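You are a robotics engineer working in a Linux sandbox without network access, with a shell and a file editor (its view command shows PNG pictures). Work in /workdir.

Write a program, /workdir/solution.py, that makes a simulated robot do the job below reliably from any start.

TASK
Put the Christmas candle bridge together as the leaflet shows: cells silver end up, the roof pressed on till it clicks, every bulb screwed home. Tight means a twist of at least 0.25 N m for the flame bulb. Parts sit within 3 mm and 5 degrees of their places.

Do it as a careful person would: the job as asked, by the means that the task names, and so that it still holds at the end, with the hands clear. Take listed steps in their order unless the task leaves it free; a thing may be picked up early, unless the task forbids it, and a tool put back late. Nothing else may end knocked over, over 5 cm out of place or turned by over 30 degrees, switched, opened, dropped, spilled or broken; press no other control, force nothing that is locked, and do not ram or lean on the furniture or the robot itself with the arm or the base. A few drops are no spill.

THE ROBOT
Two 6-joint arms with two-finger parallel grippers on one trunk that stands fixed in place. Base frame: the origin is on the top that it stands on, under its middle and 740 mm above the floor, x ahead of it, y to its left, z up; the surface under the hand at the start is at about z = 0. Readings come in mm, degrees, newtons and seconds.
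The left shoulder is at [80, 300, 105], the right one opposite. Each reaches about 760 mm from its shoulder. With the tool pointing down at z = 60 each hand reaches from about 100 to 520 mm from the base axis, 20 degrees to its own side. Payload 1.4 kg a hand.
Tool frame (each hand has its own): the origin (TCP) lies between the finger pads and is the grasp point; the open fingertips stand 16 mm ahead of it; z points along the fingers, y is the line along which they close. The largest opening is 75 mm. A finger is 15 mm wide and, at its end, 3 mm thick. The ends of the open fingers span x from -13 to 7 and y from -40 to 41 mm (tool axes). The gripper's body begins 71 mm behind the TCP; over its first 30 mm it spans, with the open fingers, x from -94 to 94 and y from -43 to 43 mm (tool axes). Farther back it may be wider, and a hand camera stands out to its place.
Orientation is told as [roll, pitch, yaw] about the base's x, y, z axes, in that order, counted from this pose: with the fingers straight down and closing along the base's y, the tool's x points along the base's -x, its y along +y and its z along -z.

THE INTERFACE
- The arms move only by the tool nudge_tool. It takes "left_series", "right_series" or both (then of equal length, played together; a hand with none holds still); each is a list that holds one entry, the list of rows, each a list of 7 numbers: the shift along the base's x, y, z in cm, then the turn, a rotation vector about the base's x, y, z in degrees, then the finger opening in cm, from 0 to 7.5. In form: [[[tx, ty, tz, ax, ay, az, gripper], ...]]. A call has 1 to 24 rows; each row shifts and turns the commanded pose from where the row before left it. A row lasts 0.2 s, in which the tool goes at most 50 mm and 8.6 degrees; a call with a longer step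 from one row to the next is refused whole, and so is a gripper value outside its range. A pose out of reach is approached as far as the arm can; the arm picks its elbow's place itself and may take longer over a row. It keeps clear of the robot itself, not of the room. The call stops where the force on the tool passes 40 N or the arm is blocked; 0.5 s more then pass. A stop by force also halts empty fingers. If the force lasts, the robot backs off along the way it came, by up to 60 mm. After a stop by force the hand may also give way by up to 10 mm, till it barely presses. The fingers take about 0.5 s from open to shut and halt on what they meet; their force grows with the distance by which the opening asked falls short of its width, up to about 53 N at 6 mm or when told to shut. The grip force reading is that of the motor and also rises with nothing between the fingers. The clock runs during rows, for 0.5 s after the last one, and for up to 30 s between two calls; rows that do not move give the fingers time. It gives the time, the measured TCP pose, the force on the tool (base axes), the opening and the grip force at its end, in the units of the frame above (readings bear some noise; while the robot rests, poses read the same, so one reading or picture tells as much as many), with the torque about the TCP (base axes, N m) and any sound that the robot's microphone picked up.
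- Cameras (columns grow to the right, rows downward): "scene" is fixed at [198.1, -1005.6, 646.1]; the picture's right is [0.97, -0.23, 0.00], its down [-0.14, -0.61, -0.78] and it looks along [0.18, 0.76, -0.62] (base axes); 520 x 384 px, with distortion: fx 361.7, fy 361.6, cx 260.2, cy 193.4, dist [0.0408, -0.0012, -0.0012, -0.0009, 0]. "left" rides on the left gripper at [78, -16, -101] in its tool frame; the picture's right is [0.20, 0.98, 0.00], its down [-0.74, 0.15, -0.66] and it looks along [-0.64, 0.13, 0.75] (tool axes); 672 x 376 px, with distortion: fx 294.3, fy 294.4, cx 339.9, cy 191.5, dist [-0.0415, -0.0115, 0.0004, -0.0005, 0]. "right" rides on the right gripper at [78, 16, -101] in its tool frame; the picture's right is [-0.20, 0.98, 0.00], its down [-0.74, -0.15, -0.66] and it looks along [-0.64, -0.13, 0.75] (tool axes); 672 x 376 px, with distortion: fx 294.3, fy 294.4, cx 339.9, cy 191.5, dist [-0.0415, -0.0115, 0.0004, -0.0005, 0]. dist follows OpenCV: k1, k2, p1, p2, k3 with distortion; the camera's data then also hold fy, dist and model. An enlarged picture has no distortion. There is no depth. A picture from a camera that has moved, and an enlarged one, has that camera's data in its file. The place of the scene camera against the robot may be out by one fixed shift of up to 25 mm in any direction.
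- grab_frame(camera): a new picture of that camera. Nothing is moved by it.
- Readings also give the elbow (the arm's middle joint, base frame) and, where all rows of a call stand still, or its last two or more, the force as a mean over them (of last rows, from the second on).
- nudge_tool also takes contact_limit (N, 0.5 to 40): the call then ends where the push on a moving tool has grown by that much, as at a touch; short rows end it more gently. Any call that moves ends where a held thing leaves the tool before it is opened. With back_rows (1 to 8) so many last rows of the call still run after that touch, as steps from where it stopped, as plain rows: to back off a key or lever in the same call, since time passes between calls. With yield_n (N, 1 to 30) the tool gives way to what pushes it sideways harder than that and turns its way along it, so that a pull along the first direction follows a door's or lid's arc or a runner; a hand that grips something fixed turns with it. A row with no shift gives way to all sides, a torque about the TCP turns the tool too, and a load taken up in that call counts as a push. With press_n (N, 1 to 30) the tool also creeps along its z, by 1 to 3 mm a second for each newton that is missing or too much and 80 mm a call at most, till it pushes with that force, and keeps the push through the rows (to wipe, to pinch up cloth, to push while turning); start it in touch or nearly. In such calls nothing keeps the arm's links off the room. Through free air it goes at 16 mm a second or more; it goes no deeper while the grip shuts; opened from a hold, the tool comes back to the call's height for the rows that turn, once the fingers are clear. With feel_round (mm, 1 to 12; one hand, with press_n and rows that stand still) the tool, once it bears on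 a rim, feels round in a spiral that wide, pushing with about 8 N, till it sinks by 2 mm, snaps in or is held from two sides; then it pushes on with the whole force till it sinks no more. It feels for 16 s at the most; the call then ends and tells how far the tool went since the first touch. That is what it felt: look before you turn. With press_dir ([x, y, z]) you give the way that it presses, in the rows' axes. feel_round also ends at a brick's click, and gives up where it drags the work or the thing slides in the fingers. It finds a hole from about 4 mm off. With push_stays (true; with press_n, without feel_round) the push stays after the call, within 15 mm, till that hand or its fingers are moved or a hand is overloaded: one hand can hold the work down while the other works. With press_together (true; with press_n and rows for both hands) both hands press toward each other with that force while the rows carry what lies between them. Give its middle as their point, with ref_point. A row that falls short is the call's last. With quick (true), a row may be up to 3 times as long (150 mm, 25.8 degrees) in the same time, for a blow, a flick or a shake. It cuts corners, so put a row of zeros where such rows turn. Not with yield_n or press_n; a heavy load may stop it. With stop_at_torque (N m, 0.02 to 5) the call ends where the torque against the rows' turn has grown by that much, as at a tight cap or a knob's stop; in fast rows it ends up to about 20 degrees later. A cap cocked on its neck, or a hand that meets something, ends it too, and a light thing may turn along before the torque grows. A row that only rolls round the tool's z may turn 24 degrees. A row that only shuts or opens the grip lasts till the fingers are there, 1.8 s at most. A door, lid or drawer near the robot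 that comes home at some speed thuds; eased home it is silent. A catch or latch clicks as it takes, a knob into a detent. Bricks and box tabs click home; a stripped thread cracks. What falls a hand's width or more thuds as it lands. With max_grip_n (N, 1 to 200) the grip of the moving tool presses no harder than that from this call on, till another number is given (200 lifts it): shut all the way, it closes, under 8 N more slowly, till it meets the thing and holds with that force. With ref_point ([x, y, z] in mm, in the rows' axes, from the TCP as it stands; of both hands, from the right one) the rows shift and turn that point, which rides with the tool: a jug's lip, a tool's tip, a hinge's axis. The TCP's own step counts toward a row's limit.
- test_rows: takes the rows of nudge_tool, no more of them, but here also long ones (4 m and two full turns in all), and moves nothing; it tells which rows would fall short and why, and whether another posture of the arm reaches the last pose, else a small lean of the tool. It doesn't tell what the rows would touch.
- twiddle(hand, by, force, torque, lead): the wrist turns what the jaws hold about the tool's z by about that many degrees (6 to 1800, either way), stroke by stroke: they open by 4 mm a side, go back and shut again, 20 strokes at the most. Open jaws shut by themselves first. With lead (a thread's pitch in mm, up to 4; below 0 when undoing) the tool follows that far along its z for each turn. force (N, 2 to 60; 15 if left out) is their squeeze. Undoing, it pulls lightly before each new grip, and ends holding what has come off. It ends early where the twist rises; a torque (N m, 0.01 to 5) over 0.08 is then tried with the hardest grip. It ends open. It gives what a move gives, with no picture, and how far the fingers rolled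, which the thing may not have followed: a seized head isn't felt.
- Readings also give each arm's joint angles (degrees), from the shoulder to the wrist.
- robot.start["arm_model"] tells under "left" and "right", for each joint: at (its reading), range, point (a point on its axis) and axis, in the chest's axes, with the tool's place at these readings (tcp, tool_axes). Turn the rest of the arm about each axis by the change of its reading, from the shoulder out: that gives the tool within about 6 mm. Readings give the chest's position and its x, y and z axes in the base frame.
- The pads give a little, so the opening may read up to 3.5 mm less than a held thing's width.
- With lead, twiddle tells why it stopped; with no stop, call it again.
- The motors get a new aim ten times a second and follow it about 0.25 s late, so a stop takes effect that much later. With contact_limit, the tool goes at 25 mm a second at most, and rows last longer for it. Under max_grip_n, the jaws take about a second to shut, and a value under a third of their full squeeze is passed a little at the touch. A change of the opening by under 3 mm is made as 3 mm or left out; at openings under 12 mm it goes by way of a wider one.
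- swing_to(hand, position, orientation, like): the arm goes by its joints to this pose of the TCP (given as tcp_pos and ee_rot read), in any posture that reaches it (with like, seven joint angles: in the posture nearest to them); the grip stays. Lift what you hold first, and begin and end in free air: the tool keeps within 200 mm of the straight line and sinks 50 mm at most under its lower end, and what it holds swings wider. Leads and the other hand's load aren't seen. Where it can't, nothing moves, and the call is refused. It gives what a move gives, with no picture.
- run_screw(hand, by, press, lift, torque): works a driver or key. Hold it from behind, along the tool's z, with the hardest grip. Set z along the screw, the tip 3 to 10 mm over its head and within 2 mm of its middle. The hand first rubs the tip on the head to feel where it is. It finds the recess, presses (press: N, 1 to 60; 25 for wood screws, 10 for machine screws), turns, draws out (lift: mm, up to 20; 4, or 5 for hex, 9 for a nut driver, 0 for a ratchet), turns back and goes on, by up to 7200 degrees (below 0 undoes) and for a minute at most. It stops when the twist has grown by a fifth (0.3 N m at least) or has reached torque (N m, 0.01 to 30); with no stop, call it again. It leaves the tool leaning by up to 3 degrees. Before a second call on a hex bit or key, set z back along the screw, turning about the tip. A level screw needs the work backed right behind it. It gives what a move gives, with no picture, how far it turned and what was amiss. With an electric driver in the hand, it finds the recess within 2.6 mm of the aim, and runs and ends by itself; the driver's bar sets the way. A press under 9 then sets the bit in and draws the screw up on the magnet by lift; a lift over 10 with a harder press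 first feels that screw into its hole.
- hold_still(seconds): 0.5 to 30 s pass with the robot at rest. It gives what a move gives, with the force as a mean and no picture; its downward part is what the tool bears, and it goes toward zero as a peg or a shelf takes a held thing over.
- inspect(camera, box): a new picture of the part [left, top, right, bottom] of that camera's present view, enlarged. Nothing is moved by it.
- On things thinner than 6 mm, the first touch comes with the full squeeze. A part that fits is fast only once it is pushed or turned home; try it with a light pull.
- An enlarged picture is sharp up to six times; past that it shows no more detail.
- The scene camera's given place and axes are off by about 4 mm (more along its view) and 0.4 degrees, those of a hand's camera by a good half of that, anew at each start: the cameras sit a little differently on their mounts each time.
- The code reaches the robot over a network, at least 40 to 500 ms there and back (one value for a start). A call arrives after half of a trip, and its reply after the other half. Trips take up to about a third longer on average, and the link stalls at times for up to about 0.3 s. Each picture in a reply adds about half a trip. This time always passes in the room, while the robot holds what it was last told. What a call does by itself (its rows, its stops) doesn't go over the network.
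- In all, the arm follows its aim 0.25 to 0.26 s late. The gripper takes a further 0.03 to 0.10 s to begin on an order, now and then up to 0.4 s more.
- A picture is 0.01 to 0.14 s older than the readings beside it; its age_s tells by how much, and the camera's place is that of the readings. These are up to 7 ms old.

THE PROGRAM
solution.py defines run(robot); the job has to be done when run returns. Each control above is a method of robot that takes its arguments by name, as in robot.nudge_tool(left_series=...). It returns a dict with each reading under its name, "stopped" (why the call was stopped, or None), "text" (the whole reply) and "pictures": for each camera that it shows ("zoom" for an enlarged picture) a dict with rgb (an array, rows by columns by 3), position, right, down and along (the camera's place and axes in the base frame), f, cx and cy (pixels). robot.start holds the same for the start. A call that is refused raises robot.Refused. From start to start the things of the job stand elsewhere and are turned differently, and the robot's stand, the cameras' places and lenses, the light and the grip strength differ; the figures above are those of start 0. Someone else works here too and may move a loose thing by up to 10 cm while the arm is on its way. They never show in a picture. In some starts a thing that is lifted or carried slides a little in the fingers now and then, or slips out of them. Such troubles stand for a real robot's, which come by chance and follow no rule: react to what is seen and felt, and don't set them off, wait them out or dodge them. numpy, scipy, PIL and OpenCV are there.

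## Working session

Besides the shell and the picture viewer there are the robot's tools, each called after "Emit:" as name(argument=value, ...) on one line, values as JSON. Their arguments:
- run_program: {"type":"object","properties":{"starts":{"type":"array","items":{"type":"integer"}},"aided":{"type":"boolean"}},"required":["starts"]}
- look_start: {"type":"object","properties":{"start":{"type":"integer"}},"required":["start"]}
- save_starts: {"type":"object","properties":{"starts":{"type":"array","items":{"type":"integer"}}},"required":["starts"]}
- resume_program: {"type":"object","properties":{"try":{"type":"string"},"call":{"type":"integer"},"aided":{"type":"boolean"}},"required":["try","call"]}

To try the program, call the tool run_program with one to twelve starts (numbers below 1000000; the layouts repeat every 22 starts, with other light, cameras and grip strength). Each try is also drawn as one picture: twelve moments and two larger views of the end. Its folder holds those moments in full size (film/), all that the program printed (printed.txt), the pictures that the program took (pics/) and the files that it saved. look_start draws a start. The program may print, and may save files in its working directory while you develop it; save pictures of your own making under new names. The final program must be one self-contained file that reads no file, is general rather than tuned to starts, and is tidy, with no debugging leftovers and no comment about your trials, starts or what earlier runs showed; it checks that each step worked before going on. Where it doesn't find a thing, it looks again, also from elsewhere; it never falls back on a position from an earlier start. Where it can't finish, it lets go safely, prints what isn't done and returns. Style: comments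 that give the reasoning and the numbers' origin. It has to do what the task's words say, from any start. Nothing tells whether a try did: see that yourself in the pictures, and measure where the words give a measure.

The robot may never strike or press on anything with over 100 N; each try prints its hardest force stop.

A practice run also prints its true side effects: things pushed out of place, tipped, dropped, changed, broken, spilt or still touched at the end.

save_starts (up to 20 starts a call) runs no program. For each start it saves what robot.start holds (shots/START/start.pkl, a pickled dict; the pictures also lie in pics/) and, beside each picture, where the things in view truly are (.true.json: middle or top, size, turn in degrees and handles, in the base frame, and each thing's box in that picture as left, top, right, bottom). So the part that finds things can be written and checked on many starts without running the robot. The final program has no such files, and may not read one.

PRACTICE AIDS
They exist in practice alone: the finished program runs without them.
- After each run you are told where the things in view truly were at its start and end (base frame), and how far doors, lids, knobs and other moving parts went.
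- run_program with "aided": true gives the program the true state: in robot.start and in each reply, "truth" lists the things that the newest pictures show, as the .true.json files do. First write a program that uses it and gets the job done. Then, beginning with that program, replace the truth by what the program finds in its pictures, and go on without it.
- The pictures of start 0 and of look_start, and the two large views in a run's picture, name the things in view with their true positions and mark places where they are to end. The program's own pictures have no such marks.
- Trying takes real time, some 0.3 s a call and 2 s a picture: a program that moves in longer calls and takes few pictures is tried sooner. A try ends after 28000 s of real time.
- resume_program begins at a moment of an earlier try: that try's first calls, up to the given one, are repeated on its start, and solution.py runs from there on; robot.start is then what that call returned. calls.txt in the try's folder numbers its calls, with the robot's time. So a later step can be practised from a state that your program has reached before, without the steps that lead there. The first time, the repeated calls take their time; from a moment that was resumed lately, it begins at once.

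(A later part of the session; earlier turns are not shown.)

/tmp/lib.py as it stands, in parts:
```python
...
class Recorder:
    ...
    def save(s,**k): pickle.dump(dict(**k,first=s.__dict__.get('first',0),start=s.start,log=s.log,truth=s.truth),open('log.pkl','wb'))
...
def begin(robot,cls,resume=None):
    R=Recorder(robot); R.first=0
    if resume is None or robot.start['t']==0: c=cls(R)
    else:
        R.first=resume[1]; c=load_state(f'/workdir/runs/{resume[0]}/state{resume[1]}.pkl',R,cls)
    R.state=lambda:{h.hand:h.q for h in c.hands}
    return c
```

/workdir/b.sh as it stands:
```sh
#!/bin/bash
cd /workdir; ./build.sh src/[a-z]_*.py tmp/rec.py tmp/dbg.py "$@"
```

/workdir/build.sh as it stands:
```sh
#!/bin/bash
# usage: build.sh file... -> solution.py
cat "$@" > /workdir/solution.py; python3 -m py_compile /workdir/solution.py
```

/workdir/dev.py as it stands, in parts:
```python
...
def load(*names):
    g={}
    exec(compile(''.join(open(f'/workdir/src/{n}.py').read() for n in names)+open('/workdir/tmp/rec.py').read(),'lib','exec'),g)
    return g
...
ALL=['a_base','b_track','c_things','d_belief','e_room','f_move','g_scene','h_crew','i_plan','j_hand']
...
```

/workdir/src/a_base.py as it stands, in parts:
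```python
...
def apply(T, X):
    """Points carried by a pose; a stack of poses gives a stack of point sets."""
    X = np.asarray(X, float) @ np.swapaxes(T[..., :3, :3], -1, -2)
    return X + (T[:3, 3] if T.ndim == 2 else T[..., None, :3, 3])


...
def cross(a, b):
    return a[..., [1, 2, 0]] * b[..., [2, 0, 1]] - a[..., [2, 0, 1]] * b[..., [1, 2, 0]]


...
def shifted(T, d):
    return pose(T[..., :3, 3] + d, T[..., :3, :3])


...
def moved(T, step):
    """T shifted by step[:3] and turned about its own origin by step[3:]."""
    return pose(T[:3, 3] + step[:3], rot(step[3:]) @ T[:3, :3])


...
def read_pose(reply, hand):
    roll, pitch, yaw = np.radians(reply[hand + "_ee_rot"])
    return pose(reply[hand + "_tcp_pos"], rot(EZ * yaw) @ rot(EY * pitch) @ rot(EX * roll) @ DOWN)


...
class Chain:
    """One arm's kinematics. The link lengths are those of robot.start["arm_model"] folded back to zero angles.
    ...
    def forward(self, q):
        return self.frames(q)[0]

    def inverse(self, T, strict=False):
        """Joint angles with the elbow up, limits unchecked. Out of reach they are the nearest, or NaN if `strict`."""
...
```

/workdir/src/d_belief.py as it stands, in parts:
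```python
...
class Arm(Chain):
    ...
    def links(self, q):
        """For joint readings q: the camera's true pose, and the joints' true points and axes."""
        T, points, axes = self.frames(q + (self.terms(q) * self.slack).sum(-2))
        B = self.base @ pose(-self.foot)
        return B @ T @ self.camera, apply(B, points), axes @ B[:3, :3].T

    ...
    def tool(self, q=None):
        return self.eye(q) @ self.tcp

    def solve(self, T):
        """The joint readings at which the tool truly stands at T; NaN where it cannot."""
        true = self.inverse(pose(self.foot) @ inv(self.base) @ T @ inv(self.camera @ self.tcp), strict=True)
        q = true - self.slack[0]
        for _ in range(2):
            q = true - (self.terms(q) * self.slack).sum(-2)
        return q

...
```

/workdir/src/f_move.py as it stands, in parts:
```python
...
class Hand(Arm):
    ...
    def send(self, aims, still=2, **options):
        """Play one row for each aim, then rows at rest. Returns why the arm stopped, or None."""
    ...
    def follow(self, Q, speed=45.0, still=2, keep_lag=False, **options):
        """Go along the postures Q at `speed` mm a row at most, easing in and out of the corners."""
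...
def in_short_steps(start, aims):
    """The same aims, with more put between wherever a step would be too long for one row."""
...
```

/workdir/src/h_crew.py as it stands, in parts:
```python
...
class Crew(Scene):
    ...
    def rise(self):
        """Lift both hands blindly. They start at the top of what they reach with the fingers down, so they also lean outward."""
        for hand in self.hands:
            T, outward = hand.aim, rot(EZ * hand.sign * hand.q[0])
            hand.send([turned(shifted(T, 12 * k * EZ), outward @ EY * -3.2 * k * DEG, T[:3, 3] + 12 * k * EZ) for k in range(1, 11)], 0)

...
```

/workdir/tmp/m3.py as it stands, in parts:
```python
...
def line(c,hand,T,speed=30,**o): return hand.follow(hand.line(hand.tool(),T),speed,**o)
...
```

```bash
cd /workdir && cat > tmp/j3.py <<'E'
from dev import *
L=pickle.load(open(sorted(glob.glob('runs/*'))[-1]+'/log.pkl','rb'))
for tag in dict.fromkeys(l[0] for l in L):
    for h in ('left','right'):
        P=np.array([l[2][h+'_tcp_pos']+l[2][h+'_ee_rot'] for l in L if l[0]==tag]); print(tag,h,'sd',P[1:].std(0),'t',[l[2]['t'] for l in L if l[0]==tag][:2])
    if tag in('tiny','updown','down1','press'): print((P-P[0]).T[:3])
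E
./py tmp/j3.py 2>/dev/null
```

```text
go left sd [nan nan nan nan nan nan] t [2.0]
go right sd [nan nan nan nan nan nan] t [2.0]
tiny left sd [0.07 0.   0.   0.   0.   0.03] t [3.3, 4.6]
tiny right sd [0.03 0.   0.1  0.   0.05 0.  ] t [3.3, 4.6]
[[ 0.   0.  -0.1 -0.1 -0.1 -0.1 -0.1 -0.1 -0.1 -0.1 -0.1 -0.1]
 [ 0.   0.   0.   0.   0.   0.   0.   0.   0.   0.   0.   0. ]
 [ 0.   0.   0.1  0.1  0.1  0.1  0.2  0.2  0.2  0.3  0.3  0.3]]
zero left sd [0.   0.   0.03 0.   0.   0.  ] t [18.6, 19.7]
zero right sd [0.   0.   0.05 0.   0.   0.  ] t [18.6, 19.7]
updown left sd [0.36 0.42 0.52 0.   0.08 0.07] t [28.0, 29.7]
updown right sd [0.32 0.24 0.4  0.   0.05 0.05] t [28.0, 29.7]
[[ 0.  -0.5  0.1 -0.1 -0.4 -0.1  0.1  0.3 -0.1  0.1 -0.9 -0.6 -0.4 -0.2]
 [ 0.   0.6  0.2  0.   0.5  0.4 -0.2  0.2  0.   0.3  0.5  0.5  0.4  0.6]
 [ 0.  -1.2 -0.6 -0.9 -0.9  0.1 -0.8 -1.3 -0.8 -0.5 -1.2 -0.9 -0.4 -0.1]]
updownslow left sd [0.39 0.25 0.49 0.   0.09 0.04] t [52.5, 55.0]
updownslow right sd [0.29 0.28 0.65 0.03 0.08 0.04] t [52.5, 55.0]
limit left sd [0.45 0.29 0.48 0.   0.08 0.06] t [86.6, 88.3]
limit right sd [0.31 0.33 0.42 0.03 0.07 0.07] t [86.6, 88.3]
yield left sd [0.2  0.14 0.37 0.   0.04 0.05] t [110.3, 112.0]
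yield right sd [0.08 0.12 0.17 0.   0.03 0.05] t [110.3, 112.0]
taper left sd [0.34 0.4  0.45 0.   0.06 0.06] t [134.6, 136.9]
taper right sd [0.33 0.37 0.43 0.   0.06 0.05] t [134.6, 136.9]
down1 left sd [0.33 0.32 3.53 0.   0.07 0.06] t [165.7, 167.0]
down1 right sd [0.14 0.27 3.82 0.   0.03 0.04] t [165.7, 167.0]
[[  0.    0.1   0.1   0.1   0.1  -0.2   0.    0.2   0.2   0.2   0.3  -0.1   0.2   0.3]
 [  0.    0.1   0.    0.2  -0.2  -0.1  -0.2   0.7   0.5   0.3   0.    0.   -0.1  -0.2]
 [  0.   -0.8  -2.4  -3.1  -3.9  -5.2  -6.1  -7.7  -8.1  -8.8 -10.2 -10.9 -12.7 -13.2]]
press left sd [0.13 0.05 0.68 0.   0.05 0.  ] t [183.5, 184.4]
press right sd [0.06 0.07 0.69 0.   0.   0.  ] t [183.5, 184.4]
[[ 0.  -0.8 -0.9 -0.7 -0.8 -0.9 -0.8 -0.8]
 [ 0.   0.3  0.1  0.1  0.1  0.1  0.1  0.1]
 [ 0.  -1.1 -2.  -2.1 -2.1 -3.  -3.1 -3.1]]
```

```bash
cd /workdir; cat > tmp/m4.py <<'E'
def run(robot):
    c=begin(robot,Handler); c.rise(); rng=np.random.default_rng(1); out=[]
    try:
      for hand,Q in ((c.hands[1],[-30,3,100,70,85,-60]),(c.hands[0],[-30,35,50,45,70,60]),(c.hands[1],[-30,10,85,40,110,30])):
        hand.follow(np.radians([Q])); T0=hand.tool(); o=dict(yield_n=30)
        tip=lambda:apply(hand.tool(),(0,0,40))
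        for mode in ('line','three'):
            E=[]
            for i in range(5):
                G=shifted(T0,np.r_[rng.uniform(-2,2,2),0]); X=apply(G,(0,0,40)); e=[]
                hand.follow(hand.line(hand.tool(),shifted(T0,15*EZ)))
                hand.follow(hand.line(hand.tool(),G),30,**o); e.append(tip()-X)
                for k in range(2):
                    if mode=='line': hand.follow(hand.line(hand.tool(),G),30,keep_lag=True,**o)
                    else:
                        _,P,A=hand.links(hand.q); J=cross(A[:3],tip()-P[:3]).T
                        hand.follow((hand.q+np.r_[np.linalg.solve(J,X-tip()),0,0,0])[None],keep_lag=True,**o)
                    e.append(tip()-X)
                hand.follow(hand.line(hand.tool(),shifted(hand.tool(),X-tip()-5*EZ)),30,keep_lag=True,**o); e.append(tip()-X+5*EZ); E.append(e)
            E=np.array(E); print(hand.hand,Q,mode,'rms xy',np.sqrt((E[...,:2]**2).sum(-1).mean(0)).round(2),'z',np.sqrt((E[...,2]**2).mean(0)).round(2),'last mean',E[:,-1].mean(0).round(2))
    except Exception: traceback.print_exc()
    c.robot.save()
E
./b.sh tmp/m4.py
```

```text
(no output)
```

Emit:
run_program(starts=[0,3], aided=true)

```text
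start 0: the program ran to its end; ended at 227 s after 155 calls; force stops 0; side effects: none; picture: runs/021_start0/film.png
truly, at the start (base frame, mm): drip dish middle [259.0, 197.0, 6.0], turned 6.0 degrees; candle sleeve middle [231.0, 22.0, 31.0], turned -140.0 degrees; drip dish middle [602.0, 72.0, 6.0], turned -150.0 degrees; candle sleeve middle [349.0, 116.0, 31.0], turned 28.0 degrees; drip dish middle [277.0, 119.0, 6.0], turned -6.0 degrees; candle sleeve middle [289.0, 69.0, 31.0], turned 10.0 degrees; drip dish middle [178.0, -178.0, 6.0], turned 67.0 degrees; candle sleeve middle [210.0, 101.0, 31.0], turned 149.0 degrees; drip dish middle [484.0, -174.0, 6.0], turned -148.0 degrees; candle sleeve middle [218.0, -77.0, 31.0], turned -45.0 degrees; green cell middle [472.0, -322.0, 25.0], turned 45.0 degrees; green cell middle [200.0, -475.0, 25.0], turned -53.0 degrees; flame bulb middle [349.0, -586.0, 10.0], turned 82.0 degrees; flame bulb middle [312.0, -457.0, 10.0], turned -82.0 degrees; flame bulb middle [171.0, -389.0, 10.0], turned -153.0 degrees; flame bulb middle [220.0, -535.0, 10.0], turned -28.0 degrees
truly, at the end (base frame, mm): drip dish middle [259.0, 197.0, 6.0], turned 6.0 degrees; candle sleeve middle [231.0, 22.0, 31.0], turned -140.0 degrees; drip dish middle [602.0, 72.0, 6.0], turned -150.0 degrees; candle sleeve middle [349.0, 116.0, 31.0], turned 28.0 degrees; drip dish middle [277.0, 119.0, 6.0], turned -6.0 degrees; candle sleeve middle [289.0, 69.0, 31.0], turned 10.0 degrees; drip dish middle [178.0, -178.0, 6.0], turned 67.0 degrees; candle sleeve middle [210.0, 101.0, 31.0], turned 149.0 degrees; drip dish middle [484.0, -174.0, 6.0], turned -148.0 degrees; candle sleeve middle [218.0, -77.0,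 31.0], turned -45.0 degrees; green cell middle [200.0, -475.0, 25.0], turned -53.0 degrees; flame bulb middle [349.0, -586.0, 10.0], turned 82.0 degrees; flame bulb middle [312.0, -457.0, 10.0], turned -82.0 degrees; flame bulb middle [171.0, -389.0, 10.0], turned -153.0 degrees; flame bulb middle [220.0, -535.0, 10.0], turned -28.0 degrees; flame bulb middle [326.0, -652.0, 10.0], turned -134.0 degrees
right [-30, 3, 100, 70, 85, -60] line rms xy [1.17 1.26 1.39 1.83] z [0.64 0.77 0.25 0.78] last mean [ 1.22 -0.93  0.35]
right [-30, 3, 100, 70, 85, -60] three rms xy [1.81 0.62 0.84 1.89] z [1.08 0.53 0.56 0.84] last mean [ 1.53 -0.76 -0.54]
left [-30, 35, 50, 45, 70, 60] line rms xy [1.65 0.67 1.25 1.  ] z [1.36 2.21 2.45 1.85] last mean [ 0.14 -0.29  0.18]
left [-30, 35, 50, 45, 70, 60] three rms xy [1.28 0.67 0.72 1.59] z [2.02 1.6  2.33 4.99] last mean [1.21 0.77 4.69]
right [-30, 10, 85, 40, 110, 30] line rms xy [0.61 1.74 1.08 1.44] z [2.64 1.43 1.17 1.43] last mean [ 0.53 -0.88  0.99]
right [-30, 10, 85, 40, 110, 30] three rms xy [1.44 1.23 1.53 1.92] z [2.41 1.52 1.04 2.75] last mean [ 1.54 -0.38  2.21]

start 3: the program ran to its end; ended at 216 s after 155 calls; force stops 0; side effects: none; picture: runs/021_start3/film.png
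truly, at the start (base frame, mm): drip dish middle [551.0, 459.0, 6.0], turned 33.0 degrees; candle sleeve middle [314.0, 320.0, 31.0], turned 101.0 degrees; drip dish middle [523.0, 325.0, 6.0], turned -39.0 degrees; candle sleeve middle [278.0, 442.0, 31.0], turned -16.0 degrees; drip dish middle [213.0, 395.0, 6.0], turned 111.0 degrees; candle sleeve middle [452.0, 339.0, 31.0], turned 12.0 degrees; drip dish middle [113.0, 184.0, 6.0], turned -130.0 degrees; candle sleeve middle [269.0, 337.0, 31.0], turned -40.0 degrees; drip dish middle [260.0, 178.0, 6.0], turned 98.0 degrees; candle sleeve middle [339.0, 587.0, 31.0], turned -154.0 degrees; green cell middle [250.0, 129.0, 25.0], turned 110.0 degrees; green cell middle [323.0, -214.0, 25.0], turned -139.0 degrees; flame bulb middle [433.0, -127.0, 10.0], turned 118.0 degrees; flame bulb middle [443.0, -395.0, 10.0], turned 11.0 degrees; flame bulb middle [456.0, -319.0, 10.0], turned 125.0 degrees; flame bulb middle [290.0, -374.0, 10.0], turned 10.0 degrees
truly, at the end (base frame, mm): drip dish middle [551.0, 459.0, 6.0], turned 33.0 degrees; candle sleeve middle [314.0, 320.0, 31.0], turned 101.0 degrees; drip dish middle [523.0, 325.0, 6.0], turned -39.0 degrees; candle sleeve middle [278.0, 442.0, 31.0], turned -16.0 degrees; drip dish middle [213.0, 395.0, 6.0], turned 111.0 degrees; candle sleeve middle [452.0, 339.0, 31.0], turned 12.0 degrees; drip dish middle [113.0, 184.0, 6.0], turned -130.0 degrees; candle sleeve middle [269.0, 337.0, 31.0], turned -40.0 degrees; drip dish middle [260.0, 178.0, 6.0], turned 98.0 degrees; candle sleeve middle [339.0, 587.0, 31.0], turned -154.0 degrees; green cell middle [250.0, 129.0, 25.0], turned 110.0 degrees; flame bulb middle [433.0, -127.0, 10.0], turned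 118.0 degrees; flame bulb middle [443.0, -395.0, 10.0], turned 11.0 degrees; flame bulb middle [456.0, -319.0, 10.0], turned 125.0 degrees; flame bulb middle [290.0, -374.0, 10.0], turned 10.0 degrees; flame bulb middle [210.0, -163.0, 10.0], turned 78.0 degrees
right [-30, 3, 100, 70, 85, -60] line rms xy [1.01 1.01 1.16 2.06] z [0.63 0.64 0.61 1.03] last mean [ 1.71 -0.93  0.96]
right [-30, 3, 100, 70, 85, -60] three rms xy [1.49 0.62 0.28 1.18] z [0.52 0.3  0.37 0.97] last mean [ 0.8  -0.65  0.3 ]
left [-30, 35, 50, 45, 70, 60] line rms xy [0.93 1.88 0.82 0.79] z [2.73 2.13 3.94 1.05] last mean [ 0.37  0.32 -0.45]
left [-30, 35, 50, 45, 70, 60] three rms xy [1.38 0.88 1.12 1.79] z [3.69 1.76 2.69 3.52] last mean [1.45 0.62 3.2 ]
right [-30, 10, 85, 40, 110, 30] line rms xy [1.7  1.01 0.88 1.24] z [1.46 1.41 1.63 1.3 ] last mean [ 0.15 -0.85  1.08]
right [-30, 10, 85, 40, 110, 30] three rms xy [3.28 0.93 0.94 2.06] z [3.35 1.45 0.79 3.3 ] last mean [ 1.19 -1.08  2.89]
```

```bash
cd /workdir && cat > tmp/j1.py <<'E'
from dev import *
g=load(*ALL); globals().update(g)
def trace(run,hand,lo,hi):
    D=pickle.load(open(f'runs/{run}/log.pkl','rb')); ch=Chain(D['start'],hand); aim=read_pose(D['start'],hand); first=D.get('first',0); last=ch.inverse(aim)
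    for i,(n,k,r,_) in enumerate(D['log']):
        if n!='nudge_tool' or hand+'_series' not in k: continue
        rows=np.array(k[hand+'_series'][0]); a0=ch.inverse(aim)
        for row in rows: aim=moved(aim,np.r_[row[:3]*10,np.radians(row[3:6])])
        now=read_pose(r,hand); q=ch.inverse(now); a=ch.inverse(aim)
        if r['stopped'] or 'out of reach' in r['text']: aim=now
        f=lambda v:' '.join(f'{x:5.2f}' for x in v)
        if lo<=i+1+first<=hi: print(i+1+first,'YP'['yield_n' not in k],len(rows),'da',f(np.degrees(a-a0)),'|dq',f(np.degrees(q-last)),'|lag',f(np.degrees(a-q)),'|',f(gap(now,aim)[:3]))
        last=q
if __name__=='__main__': trace(sys.argv[1],sys.argv[2],int(sys.argv[3]),int(sys.argv[4]))
E
./py tmp/j1.py 021_start0 right 3 14; echo; ./py tmp/j1.py 021_start0 right 29 43; echo;  ./py tmp/j1.py 021_start3 left 80 95
```

```text
3 P 10 da -30.45  3.10 21.47  1.48 -4.70 -61.82 |dq -30.48  3.05 21.21  0.89 -4.46 -61.15 |lag -0.05 -0.01 -0.07  0.10 -0.31 -0.72 |  0.52  0.16  0.29
4 P 4 da  0.00  0.33 -3.52  3.87  0.00  0.22 |dq  0.00  0.03 -3.02  3.44 -0.03 -0.05 |lag -0.05  0.29 -0.57  0.53 -0.29 -0.45 |  0.61  0.11  1.03
5 Y 4 da  0.72 -0.72  3.85 -4.64  1.00  1.51 |dq  0.85 -0.38  3.50 -4.01  0.44  0.73 |lag -0.19 -0.04 -0.23 -0.10  0.27  0.32 |  0.13 -1.96  1.33
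6 Y 3 da -0.55  0.40 -0.28  1.19 -1.15 -1.20 |dq -0.57  0.15 -0.13  0.62 -0.50 -0.12 |lag -0.17  0.21 -0.37  0.46 -0.38 -0.76 |  0.11 -0.10  0.55
7 Y 3 da  0.17  0.01 -0.15 -1.19  1.15 -0.26 |dq  0.31  0.24 -0.40 -0.26  0.57 -0.36 |lag -0.31 -0.03 -0.12 -0.46  0.20 -0.65 |  1.17 -3.49  0.90
8 Y 3 da  0.38 -0.53  1.65 -1.29  0.32  1.38 |dq  0.14 -0.40  1.66 -1.35  0.07  0.14 |lag -0.06 -0.16 -0.13 -0.40  0.45  0.59 |  0.82 -2.11  1.59
9 P 4 da -0.77  0.84 -5.07  5.93 -1.50 -1.43 |dq -0.64  0.49 -4.85  5.11 -0.56 -0.20 |lag -0.19  0.19 -0.35  0.43 -0.49 -0.64 |  0.15  0.17  0.46
10 Y 4 da  0.62 -0.99  4.13 -4.65  1.17  1.36 |dq  0.52 -0.77  3.97 -4.11  0.32  0.41 |lag -0.09 -0.03 -0.19 -0.11  0.36  0.31 |  0.15 -1.67  1.12
11 Y 3 da -0.46  0.40 -0.24  1.19 -1.15 -1.20 |dq -0.42  0.19 -0.19  0.67 -0.53 -0.38 |lag -0.12  0.18 -0.24  0.41 -0.27 -0.51 | -0.35  0.17  0.08
12 Y 3 da -0.02 -0.12 -0.05 -1.19  1.15 -0.01 |dq  0.08  0.13 -0.16 -0.41  0.60 -0.10 |lag -0.22 -0.06 -0.12 -0.36  0.29 -0.42 |  0.84 -2.97  1.05
13 Y 3 da  0.52 -0.46  1.56 -1.33  0.22  1.25 |dq  0.42 -0.51  1.71 -1.50  0.20  0.44 |lag -0.13 -0.01 -0.28 -0.20  0.31  0.39 |  0.78 -2.08  1.47
14 P 4 da -0.66  1.17 -5.40  5.98 -1.40 -1.41 |dq -0.61  0.94 -5.19  5.34 -0.77 -0.30 |lag -0.17  0.21 -0.49  0.44 -0.31 -0.72 |  0.45 -0.53  1.06

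29 P 4 da  0.78  0.66 -4.92  6.11  1.01  1.58 |dq  0.53  0.40 -4.52  5.20  0.23  0.48 |lag  0.21  0.12 -0.48  0.74  0.49  0.69 | -1.43  0.67  1.68
30 Y 4 da  0.12 -0.22  3.46 -4.61  0.01  0.12 |dq  0.15  0.23  2.68 -3.37  0.05  0.20 |lag  0.18 -0.33  0.30 -0.50  0.46  0.62 |  0.24 -0.33  0.44
31 Y 3 da  0.21 -0.29  0.30 -0.00  0.00 -0.00 |dq  0.31 -0.23  0.43 -0.22  0.04  0.31 |lag  0.09 -0.38  0.17 -0.27  0.42  0.31 | -0.25 -0.64  1.25
32 Y 3 da -0.53 -0.26  0.10  0.00  0.00 -0.00 |dq -0.49 -0.34  0.32 -0.06  0.04 -0.08 |lag  0.04 -0.30 -0.05 -0.22  0.38  0.39 |  0.27 -1.04  1.84
33 Y 3 da  0.46  0.58  0.90 -1.33  0.18  0.33 |dq  0.29  0.31  1.00 -1.39  0.05 -0.01 |lag  0.21 -0.03 -0.15 -0.15  0.51  0.72 |  0.68 -0.54  1.02
34 P 4 da -0.73 -0.02 -4.76  5.94 -1.35 -1.66 |dq -0.56 -0.06 -4.36  5.14 -0.44 -0.42 |lag  0.05  0.00 -0.55  0.65 -0.39 -0.51 |  0.43  1.14  2.25
35 Y 4 da  0.59 -0.57  3.91 -4.63  1.17  1.33 |dq  0.52 -0.38  3.50 -3.83  0.43  0.28 |lag  0.11 -0.19 -0.13 -0.15  0.35  0.53 |  0.59 -0.61  1.63
36 Y 3 da  0.17 -0.36  0.33 -0.00  0.00  0.00 |dq  0.28 -0.32  0.27 -0.11 -0.00  0.30 |lag  0.00 -0.23 -0.08 -0.04  0.35  0.23 | -0.24 -0.92  1.55
37 Y 3 da -0.48 -0.12  0.15  0.00  0.00  0.00 |dq -0.49 -0.17  0.24  0.03 -0.06 -0.10 |lag  0.01 -0.18 -0.17 -0.07  0.41  0.33 |  0.09 -1.22  1.74
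38 Y 3 da  0.46  0.61  0.86 -1.48  0.14  0.38 |dq  0.41  0.22  1.03 -1.44  0.11  0.12 |lag  0.07  0.20 -0.33 -0.11  0.44  0.59 |  1.05 -1.40  0.71
39 P 4 da -0.74  0.66 -5.25  6.11 -1.31 -1.71 |dq -0.50  0.79 -5.18  5.26 -0.42 -0.48 |lag -0.17  0.07 -0.41  0.74 -0.45 -0.64 | -0.85  0.77  1.26
40 Y 4 da -0.11 -0.65  3.77 -4.60  1.14 -0.11 |dq -0.24 -0.20  3.40 -3.61  0.21 -0.30 |lag -0.04 -0.37 -0.04 -0.26  0.47 -0.44 |  0.28 -2.20  2.20
41 Y 3 da  0.60 -0.49  0.36  0.00  0.00  0.00 |dq  0.54 -0.80  0.63 -0.25  0.24 -0.02 |lag  0.02 -0.05 -0.31 -0.00  0.23 -0.42 |  0.99 -1.41  1.78
42 Y 3 da -0.13  0.32 -0.08  0.00 -0.00  0.00 |dq -0.00  0.20 -0.06 -0.08  0.07 -0.11 |lag -0.11  0.07 -0.33  0.07  0.16 -0.31 |  0.53 -1.60  1.22
43 Y 3 da  0.16 -0.32  1.13 -1.62  0.08  0.78 |dq  0.02 -0.12  1.08 -1.54 -0.01  0.09 |lag  0.04 -0.12 -0.28  0.00  0.24  0.38 |  0.58 -0.75  1.93

80 P 5 da  0.84  3.95 -10.91  9.16  1.70  1.51 |dq  0.57  2.83 -9.61  7.21  0.55  0.57 |lag  0.22  0.85 -1.76  1.67  0.50  0.51 |  0.40 -0.99 -0.88
81 Y 4 da  0.17 -2.91  7.95 -6.48  0.13  0.12 |dq  0.23 -2.05  7.07 -4.67  0.32  0.10 |lag  0.15 -0.01 -0.88 -0.15  0.30  0.52 |  2.05  0.14  6.50
82 Y 3 da  0.14 -0.31 -0.36 -0.00  0.00 -0.00 |dq  0.12 -0.50  0.03 -0.52 -0.03  0.29 |lag  0.17  0.18 -1.27  0.38  0.34  0.23 |  1.51 -0.14  5.79
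83 Y 3 da  0.00  0.12  0.33  0.00  0.00  0.00 |dq  0.05 -0.03 -0.11 -0.24  0.07  0.05 |lag  0.12  0.33 -0.84  0.62  0.26  0.17 |  0.66 -0.31  0.79
84 Y 4 da -0.41 -1.69  4.44 -4.13 -0.69 -0.67 |dq -0.33 -1.67  5.19 -4.10 -0.06 -0.15 |lag  0.04  0.30 -1.58  0.58 -0.37 -0.35 |  1.33 -0.65  6.74
85 P 6 da -0.36  4.79 -12.35 10.62 -0.55 -0.64 |dq -0.43  4.14 -11.80  9.17 -0.44 -0.58 |lag  0.11  0.96 -2.14  2.03 -0.48 -0.41 | -0.47 -2.74  0.08
86 Y 4 da  0.37 -2.29  6.92 -6.01 -0.07  1.14 |dq  0.25 -0.92  4.92 -3.41 -0.24  0.18 |lag  0.23 -0.41 -0.14 -0.58 -0.31  0.55 |  1.75 -2.73  7.05
87 Y 3 da -0.04 -0.12 -0.28 -0.00  0.00  0.00 |dq  0.01 -0.38  0.24 -0.44  0.02  0.17 |lag  0.18 -0.16 -0.66 -0.14 -0.33  0.38 |  1.52 -2.25  6.96
88 Y 3 da -0.09  0.01  0.07  0.00 -0.00 -0.00 |dq -0.10 -0.11  0.30 -0.26 -0.12 -0.04 |lag  0.18 -0.03 -0.89  0.12 -0.21  0.42 |  1.46 -2.00  6.55
89 Y 3 da -0.22 -0.73  2.21 -2.21 -0.31 -0.37 |dq -0.23 -0.75  2.42 -2.45 -0.39  0.04 |lag  0.19 -0.02 -1.10  0.36 -0.13  0.01 |  1.08 -1.90  6.91
90 P 5 da  0.44  3.13 -8.92  8.22  1.49 -0.77 |dq  0.32  2.50 -8.43  6.84  0.48 -0.45 |lag  0.31  0.62 -1.59  1.74  0.87 -0.31 | -0.57 -1.22 -0.89
91 Y 4 da -0.15 -2.19  6.76 -5.93 -0.11  1.10 |dq -0.05 -1.16  5.28 -3.67  0.41  0.21 |lag  0.22 -0.42 -0.12 -0.52  0.35  0.57 |  1.44 -0.86  6.10
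92 Y 3 da  0.19 -0.31 -0.06  0.00  0.00 -0.00 |dq  0.24 -0.52  0.43 -0.26  0.11  0.32 |lag  0.17 -0.20 -0.60 -0.26  0.25  0.24 |  1.49 -0.50  6.61
93 Y 3 da -0.43  0.46 -0.16  0.00 -0.00  0.00 |dq -0.41  0.00  0.22 -0.53 -0.10  0.02 |lag  0.15  0.26 -0.98  0.28  0.35  0.22 |  1.56  0.09  3.28
94 Y 3 da  0.38 -1.28  2.63 -2.50  0.35  0.36 |dq  0.28 -0.92  2.39 -2.19  0.08  0.17 |lag  0.25 -0.10 -0.75 -0.03  0.61  0.41 |  1.68 -0.28  5.91
95 P 5 da  0.00  3.32 -9.17  8.43 -1.35 -1.46 |dq -0.02  2.38 -7.98  6.72 -0.35 -0.64 |lag  0.27  0.84 -1.95  1.68 -0.39 -0.41 |  0.43 -3.82  0.78
```

```bash
cd /workdir && cat > tmp/m4.py <<'E'
def run(robot):
    c=begin(robot,Handler); c.rise(); rng=np.random.default_rng(1); out=[]
    try:
      for hand,Q in ((c.hands[1],[-30,3,100,70,85,-60]),(c.hands[0],[-30,35,50,45,70,60]),(c.hands[1],[-30,10,85,40,110,30])):
        hand.follow(np.radians([Q])); T0=hand.tool()
        tip=lambda:apply(hand.tool(),(0,0,40))
        for mode,o in (('yield',dict(yield_n=30)),('plain',{})):
            E=[]
            for i in range(5):
                G=shifted(T0,np.r_[rng.uniform(-2,2,2),0]); X=apply(G,(0,0,40)); e=[]
                q,qu,qd=hand.solve(np.array([G,shifted(G,6*EZ),shifted(G,-5*EZ)])); s=np.sign(q-qu); qu=q-s*np.maximum(np.abs(q-qu),np.radians([.5,.8,.8,1.5,1.5,1.5]))
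                lead=s*hand.STICK
                for k in range(3):
                    A=list(hand.forward(np.array([qu,qu,(qu+q)/2,q])+lead)); hand.send(in_short_steps(hand.aim,A),**o); e.append(tip()-X); lead=lead+q-hand.q
                hand.send([hand.forward(qd+lead)],**o); e.append(tip()-X+5*EZ); E.append(e)
            E=np.array(E); print(hand.hand,Q,mode,'rms xy',np.sqrt((E[...,:2]**2).sum(-1).mean(0)).round(2),'z',np.sqrt((E[...,2]**2).mean(0)).round(2),'last mean',E[:,-1].mean(0).round(2))
    except Exception: traceback.print_exc()
    c.robot.save()
E
./b.sh tmp/m4.py
```

```text
(no output)
```

Emit:
run_program(starts=[3], aided=true)

```text
start 3: the program ran to its end; ended at 219 s after 125 calls; force stops 0; side effects: none; picture: runs/022_start3/film.png
truly, at the start (base frame, mm): drip dish middle [551.0, 459.0, 6.0], turned 33.0 degrees; candle sleeve middle [314.0, 320.0, 31.0], turned 101.0 degrees; drip dish middle [523.0, 325.0, 6.0], turned -39.0 degrees; candle sleeve middle [278.0, 442.0, 31.0], turned -16.0 degrees; drip dish middle [213.0, 395.0, 6.0], turned 111.0 degrees; candle sleeve middle [452.0, 339.0, 31.0], turned 12.0 degrees; drip dish middle [113.0, 184.0, 6.0], turned -130.0 degrees; candle sleeve middle [269.0, 337.0, 31.0], turned -40.0 degrees; drip dish middle [260.0, 178.0, 6.0], turned 98.0 degrees; candle sleeve middle [339.0, 587.0, 31.0], turned -154.0 degrees; green cell middle [250.0, 129.0, 25.0], turned 110.0 degrees; green cell middle [323.0, -214.0, 25.0], turned -139.0 degrees; flame bulb middle [433.0, -127.0, 10.0], turned 118.0 degrees; flame bulb middle [443.0, -395.0, 10.0], turned 11.0 degrees; flame bulb middle [456.0, -319.0, 10.0], turned 125.0 degrees; flame bulb middle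 [290.0, -374.0, 10.0], turned 10.0 degrees
truly, at the end (base frame, mm): drip dish middle [551.0, 459.0, 6.0], turned 33.0 degrees; candle sleeve middle [314.0, 320.0, 31.0], turned 101.0 degrees; drip dish middle [523.0, 325.0, 6.0], turned -39.0 degrees; candle sleeve middle [278.0, 442.0, 31.0], turned -16.0 degrees; drip dish middle [213.0, 395.0, 6.0], turned 111.0 degrees; candle sleeve middle [452.0, 339.0, 31.0], turned 12.0 degrees; drip dish middle [113.0, 184.0, 6.0], turned -130.0 degrees; candle sleeve middle [269.0, 337.0, 31.0], turned -40.0 degrees; drip dish middle [260.0, 178.0, 6.0], turned 98.0 degrees; candle sleeve middle [339.0, 587.0, 31.0], turned -154.0 degrees; green cell middle [250.0, 129.0, 25.0], turned 110.0 degrees; flame bulb middle [433.0, -127.0, 10.0], turned 118.0 degrees; flame bulb middle [443.0, -395.0, 10.0], turned 11.0 degrees; flame bulb middle [456.0, -319.0, 10.0], turned 125.0 degrees; flame bulb middle [290.0, -374.0, 10.0], turned 10.0 degrees; flame bulb middle [210.0, -163.0, 10.0], turned 78.0 degrees
right [-30, 3, 100, 70, 85, -60] yield rms xy [0.67 0.51 0.6  0.6 ] z [0.28 0.51 0.33 0.43] last mean [-0.1   0.04  0.34]
right [-30, 3, 100, 70, 85, -60] plain rms xy [1.04 0.68 0.84 0.53] z [0.78 0.63 0.71 0.41] last mean [-0.15 -0.03  0.11]
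left [-30, 35, 50, 45, 70, 60] yield rms xy [1.1  0.89 0.81 0.4 ] z [1.27 2.05 2.37 0.76] last mean [ 0.03 -0.22 -0.69]
left [-30, 35, 50, 45, 70, 60] plain rms xy [0.62 1.06 0.99 0.92] z [1.95 2.51 2.61 2.75] last mean [-0.53  0.07 -0.83]
right [-30, 10, 85, 40, 110, 30] yield rms xy [1.59 1.6  0.8  0.53] z [1.7  2.1  1.05 0.59] last mean [-0.27  0.32 -0.07]
right [-30, 10, 85, 40, 110, 30] plain rms xy [1.13 1.22 1.43 1.47] z [2.1  1.73 2.46 2.76] last mean [-0.77  0.31 -0.89]
```

```bash
cd /workdir && ./py tmp/j1.py 022_start3 left 44 56; echo; ./py tmp/j1.py 022_start3 left 65 76;echo; ./py tmp/j1.py 022_start3 right 86 97; ./py - <<'E'
from dev import *
D=pickle.load(open('runs/022_start3/log.pkl','rb'))
for i in range(44,56): r=D['log'][i][2]; print(i+1,r['t'],r['left_joint angles'],r['left_tcp_pos'],r['left_ft_force'],r['left_elbow'])
print(D['log'][50][2]['text'])
E
```

```text
44 P 19 da 23.54 55.02 -45.95 -28.34 -20.95 113.41 |dq 23.38 54.62 -45.95 -28.45 -20.75 112.76 |lag  0.06  0.40 -0.38 -0.48 -0.57  0.27 |  2.83 -0.82  0.84
45 Y 6 da -0.04 -0.34  0.35  0.06  0.78 -0.27 |dq -0.02 -0.03  0.21  0.02  0.11  0.06 |lag  0.05  0.09 -0.24 -0.44  0.10 -0.05 |  1.62  0.71  1.82
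46 Y 6 da  0.14  0.16 -0.42  0.02  0.05  0.05 |dq  0.09  0.53 -1.25  0.63 -0.06  0.03 |lag  0.10 -0.28  0.59 -1.04  0.21 -0.03 |  1.48  0.36  1.18
47 Y 6 da  0.01 -0.37  0.83 -0.60  0.07  0.02 |dq  0.05 -0.23  0.92 -0.59  0.01 -0.07 |lag  0.06 -0.42  0.49 -1.05  0.27  0.06 |  1.21  0.75  3.18
48 Y 3 da -0.01 -0.69  1.99 -1.55  0.06  0.02 |dq  0.06 -1.01  2.75 -2.08  0.26  0.03 |lag -0.01 -0.10 -0.26 -0.52  0.07  0.05 |  1.31  1.00  4.14
49 Y 6 da -0.51  1.10 -2.75  2.36 -0.46 -0.34 |dq -0.50  1.28 -3.66  2.66 -0.08  0.01 |lag -0.02 -0.28  0.65 -0.82 -0.31 -0.30 |  0.45 -0.28  0.51
50 Y 6 da -0.13 -0.21  0.47 -0.36 -0.28 -0.20 |dq -0.06 -0.16  0.76 -0.17  0.02 -0.17 |lag -0.09 -0.33  0.35 -1.00 -0.61 -0.34 |  0.90 -0.05  3.78
51 Y 6 da -0.02 -0.05 -0.30 -0.19 -0.30 -0.03 |dq -0.08  0.00 -0.24 -0.41 -0.45 -0.10 |lag -0.03 -0.38  0.29 -0.78 -0.46 -0.27 |  0.51 -0.54  3.98
52 Y 3 da  0.02 -0.61  2.05 -1.32  0.15  0.07 |dq -0.03 -0.75  2.53 -1.75 -0.08  0.05 |lag  0.01 -0.24 -0.20 -0.36 -0.23 -0.25 |  0.53 -0.39  4.65
53 Y 6 da  0.36  1.24 -2.82  2.04  0.60  0.32 |dq  0.25  0.89 -2.60  1.79  0.09  0.01 |lag  0.12  0.11 -0.42 -0.10  0.28  0.07 |  1.36  0.19  1.82
54 Y 6 da  0.16  0.18 -0.60  0.36  0.19  0.12 |dq  0.24  0.19 -1.00  0.55  0.04 -0.05 |lag  0.04  0.11 -0.02 -0.30  0.44  0.24 |  1.15  1.34 -0.41
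55 Y 6 da -0.02 -0.00  0.40 -0.20  0.16  0.04 |dq -0.12 -0.01  0.79 -0.19  0.02  0.10 |lag  0.14  0.11 -0.41 -0.30  0.58  0.18 |  1.90  1.06  2.09
56 Y 3 da -0.02 -0.57  1.74 -1.57  0.14 -0.01 |dq  0.05 -0.23  1.34 -1.30  0.17  0.00 |lag  0.07 -0.23 -0.01 -0.57  0.54  0.16 |  1.09  1.31  3.35

65 P 6 da  0.52  0.23 -1.01  1.09  0.99  0.54 |dq  0.54  0.09 -1.17  0.65  0.20  0.06 |lag  0.05 -0.16  0.31 -0.46  0.38  0.20 |  0.58  0.76  0.41
66 P 6 da  0.14 -0.09  0.13  0.00  0.29  0.15 |dq  0.06 -0.10  0.67  0.12  0.03 -0.08 |lag  0.13 -0.16 -0.24 -0.57  0.64  0.43 |  1.84  1.21  4.23
67 P 6 da  0.02  0.01 -0.54 -0.11  0.26  0.18 |dq  0.03  0.13 -0.73 -0.21  0.55  0.18 |lag  0.13 -0.28 -0.05 -0.47  0.34  0.43 |  1.12  0.01  4.25
68 P 3 da -0.00 -0.66  2.24 -1.43 -0.29  0.00 |dq  0.06 -1.03  2.98 -1.90 -0.08  0.04 |lag  0.07  0.08 -0.78  0.00  0.13  0.39 |  1.51  0.32  4.72
69 P 6 da -0.42  1.36 -2.83  2.00 -0.45 -0.51 |dq -0.29  1.82 -4.00  2.98  0.06 -0.01 |lag -0.05 -0.38  0.38 -0.98 -0.38 -0.10 |  0.91  0.10  3.91
70 P 6 da -0.14 -0.31  0.20 -0.52 -0.35 -0.13 |dq -0.24 -0.41  0.75 -0.99 -0.16 -0.04 |lag  0.04 -0.28 -0.16 -0.52 -0.56 -0.19 |  0.91 -1.43  5.63
71 P 6 da  0.05  0.10 -0.55  0.46 -0.18 -0.02 |dq  0.09 -0.06 -0.64  0.39 -0.11  0.02 |lag  0.00 -0.13 -0.07 -0.45 -0.64 -0.23 |  0.83 -1.28  3.37
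72 P 3 da  0.05 -0.40  2.20 -1.48 -0.08 -0.01 |dq  0.04 -1.04  3.74 -2.35 -0.00  0.00 |lag  0.01  0.51 -1.61  0.43 -0.72 -0.24 |  2.03 -0.90  5.74
73 P 6 da -0.02  0.71 -2.01  1.61  0.57  0.11 |dq -0.01  0.96 -3.35  2.26 -0.01 -0.05 |lag  0.00  0.25 -0.28 -0.22 -0.14 -0.08 |  1.36  0.37  0.21
74 P 6 da -0.01  0.32 -0.46  0.24 -0.13 -0.05 |dq  0.05  0.38 -0.09  0.18  0.00  0.05 |lag -0.06  0.19 -0.65 -0.16 -0.27 -0.18 |  1.25  0.70  3.25
75 P 6 da -0.01 -0.06 -0.37  0.06 -0.12 -0.05 |dq -0.15  0.40 -1.76  1.03 -0.08 -0.08 |lag  0.08 -0.28  0.75 -1.13 -0.31 -0.15 |  1.52 -0.85  0.82
76 P 3 da -0.01 -1.03  3.51 -2.52 -0.04 -0.03 |dq  0.07 -0.92  3.91 -2.52  0.02  0.06 |lag -0.00 -0.39  0.34 -1.14 -0.36 -0.24 |  1.39 -0.11  4.60

86 Y 6 da  0.08 -0.26  0.05  0.38 -0.64 -0.46 |dq  0.18  0.19 -0.15  0.21 -0.01  0.05 |lag -0.07 -0.30  0.35 -0.60  0.09  0.03 | -0.00 -0.94  1.40
87 Y 6 da  0.06 -0.23  0.17 -0.14  0.18  0.11 |dq  0.09 -0.04 -0.23  0.27 -0.01 -0.01 |lag -0.11 -0.49  0.75 -1.01  0.27  0.14 | -0.46 -1.53  1.19
88 Y 6 da -0.04 -0.19  0.40 -0.41  0.07  0.03 |dq -0.05 -0.06  0.32 -0.40  0.00 -0.03 |lag -0.10 -0.62  0.83 -1.02  0.34  0.20 | -0.88 -1.40  1.73
89 Y 3 da -0.04 -0.30  1.42 -1.19  0.07  0.01 |dq -0.12 -0.48  1.53 -1.18  0.02 -0.01 |lag -0.02 -0.44  0.72 -1.03  0.39  0.22 | -0.03 -1.29  1.15
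90 Y 6 da -0.32  0.92 -2.22  1.67 -0.56 -0.40 |dq -0.25  0.84 -2.24  1.36 -0.05  0.02 |lag -0.09 -0.35  0.73 -0.72 -0.12 -0.20 | -0.50 -0.32 -0.60
91 Y 6 da -0.15 -0.28  0.55 -0.26 -0.05 -0.15 |dq -0.19 -0.04  0.28 -0.09 -0.01 -0.05 |lag -0.06 -0.60  1.01 -0.88 -0.16 -0.30 | -0.90  0.30 -0.22
92 Y 6 da  0.01 -0.25  0.28 -0.16 -0.02 -0.05 |dq  0.12 -0.37  0.62 -0.11 -0.00 -0.04 |lag -0.17 -0.48  0.66 -0.94 -0.18 -0.31 | -0.21 -1.09  1.37
93 Y 3 da  0.01 -0.05  1.00 -1.24 -0.02 -0.01 |dq  0.01 -0.18  1.09 -1.19 -0.02 -0.00 |lag -0.17 -0.35  0.57 -0.99 -0.18 -0.31 |  0.33 -1.38  1.09
94 Y 6 da  0.35  0.67 -1.95  1.74  0.23  0.37 |dq  0.21  0.63 -1.95  1.47  0.05  0.08 |lag -0.03 -0.30  0.57 -0.71  0.01 -0.02 |  0.09 -0.42  0.20
95 Y 6 da  0.10 -0.23  0.39 -0.25  0.10  0.08 |dq  0.06 -0.24  0.56 -0.16  0.02 -0.02 |lag  0.01 -0.30  0.39 -0.79  0.09  0.07 |  0.84 -0.67  1.60
96 Y 6 da  0.04  0.00 -0.17 -0.08  0.08  0.04 |dq -0.05 -0.02 -0.16 -0.14 -0.07  0.01 |lag  0.09 -0.28  0.39 -0.73  0.24  0.10 |  0.84 -0.37  1.41
97 Y 3 da  0.02 -0.14  1.34 -1.12  0.04  0.01 |dq -0.03 -0.30  1.51 -1.21 -0.02 -0.02 |lag  0.14 -0.12  0.22 -0.64  0.30  0.13 |  1.36 -0.36  1.15
45 81.7 [-29.9, 34.7, 0.0, 50.4, 44.9, 70.0, 60.4] [593.3, 499.3, 247.0] [2.9, 2.3, 2.3] [208.0, 385.1, 322.1]
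46 83.5 [-29.8, 35.2, 0.0, 49.2, 45.4, 70.0, 60.4] [594.7, 498.9, 248.9] [3.3, 1.4, 2.1] [208.8, 385.1, 321.0]
47 85.3 [-29.7, 35.1, 0.0, 49.9, 44.9, 70.0, 60.4] [594.7, 498.4, 246.3] [4.7, 2.1, 2.9] [208.8, 385.1, 321.0]
48 86.6 [-29.6, 34.0, 0.0, 52.6, 43.0, 70.3, 60.4] [594.4, 498.3, 242.3] [5.0, 4.3, 2.5] [206.1, 383.0, 324.0]
49 88.4 [-30.2, 35.2, 0.0, 49.2, 45.4, 70.3, 60.4] [593.4, 503.1, 248.3] [2.5, 2.3, 2.1] [209.0, 386.1, 320.9]
50 90.2 [-30.2, 35.0, 0.0, 50.0, 45.3, 70.3, 60.3] [592.3, 503.3, 244.9] [4.6, 2.1, 2.9] [207.8, 386.2, 320.9]
51 92.0 [-30.3, 35.0, 0.0, 49.7, 44.9, 69.8, 60.1] [593.3, 503.5, 248.0] [4.8, 3.3, 3.2] [207.9, 387.0, 321.0]
52 93.2 [-30.3, 34.4, 0.0, 52.0, 43.3, 69.7, 60.1] [592.8, 503.3, 242.5] [5.7, 2.6, 1.8] [205.9, 385.1, 323.1]
53 95.0 [-30.0, 35.2, 0.0, 49.6, 45.0, 69.8, 60.2] [594.4, 501.6, 247.0] [3.8, 2.3, 2.3] [208.9, 386.2, 320.9]
54 96.9 [-29.8, 35.3, 0.0, 48.7, 45.4, 69.9, 60.2] [595.4, 499.6, 250.5] [2.3, 1.5, 1.9] [210.0, 386.0, 320.0]
55 98.7 [-29.9, 35.4, 0.0, 49.4, 45.3, 69.8, 60.2] [594.6, 500.5, 245.7] [2.3, 3.1, 1.5] [210.0, 386.0, 320.0]
56 99.9 [-29.9, 35.2, 0.0, 50.7, 44.0, 70.0, 60.2] [595.8, 501.1, 242.0] [4.7, 3.4, 2.1] [208.9, 386.1, 320.8]
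t: 92.0
left_tcp_pos: [593.3, 503.5, 248.0]
left_ee_rot: [-52.4, -11.1, 86.3]
left_ft_force: [4.8, 3.3, 3.2]
left_mean force: [4.97, 2.84, 2.69]
left_ft_torque: [0.01, 0.08, 0.04]
left_finger_gap: 74.9
left_finger_force: 0.1
left_joint angles: [-30.3, 35.0, 0.0, 49.7, 44.9, 69.8, 60.1]
left_elbow: [207.9, 387.0, 321.0]
right_tcp_pos: [302.6, -469.0, 124.5]
right_ee_rot: [-4.3, -8.4, 30.2]
right_ft_force: [1.0, 0.0, -0.2]
right_mean force: [1.1, -0.57, 0.27]
right_ft_torque: [0.03, 0.02, -0.03]
right_finger_gap: 74.9
right_finger_force: 0.0
right_joint angles: [-30.4, 2.4, 0.0, 101.4, 68.3, 84.9, -59.9]
right_elbow: [87.0, -316.0, 369.0]
left joints allow a turn about the tool's z of: [180.0, -50.0]
chest position: [0.1, -0.1, 105.2]
chest axes: [[1.0, 0.0, 0.0], [0.0, 1.0, 0.0], [0.0, 0.0, 1.0]]
```

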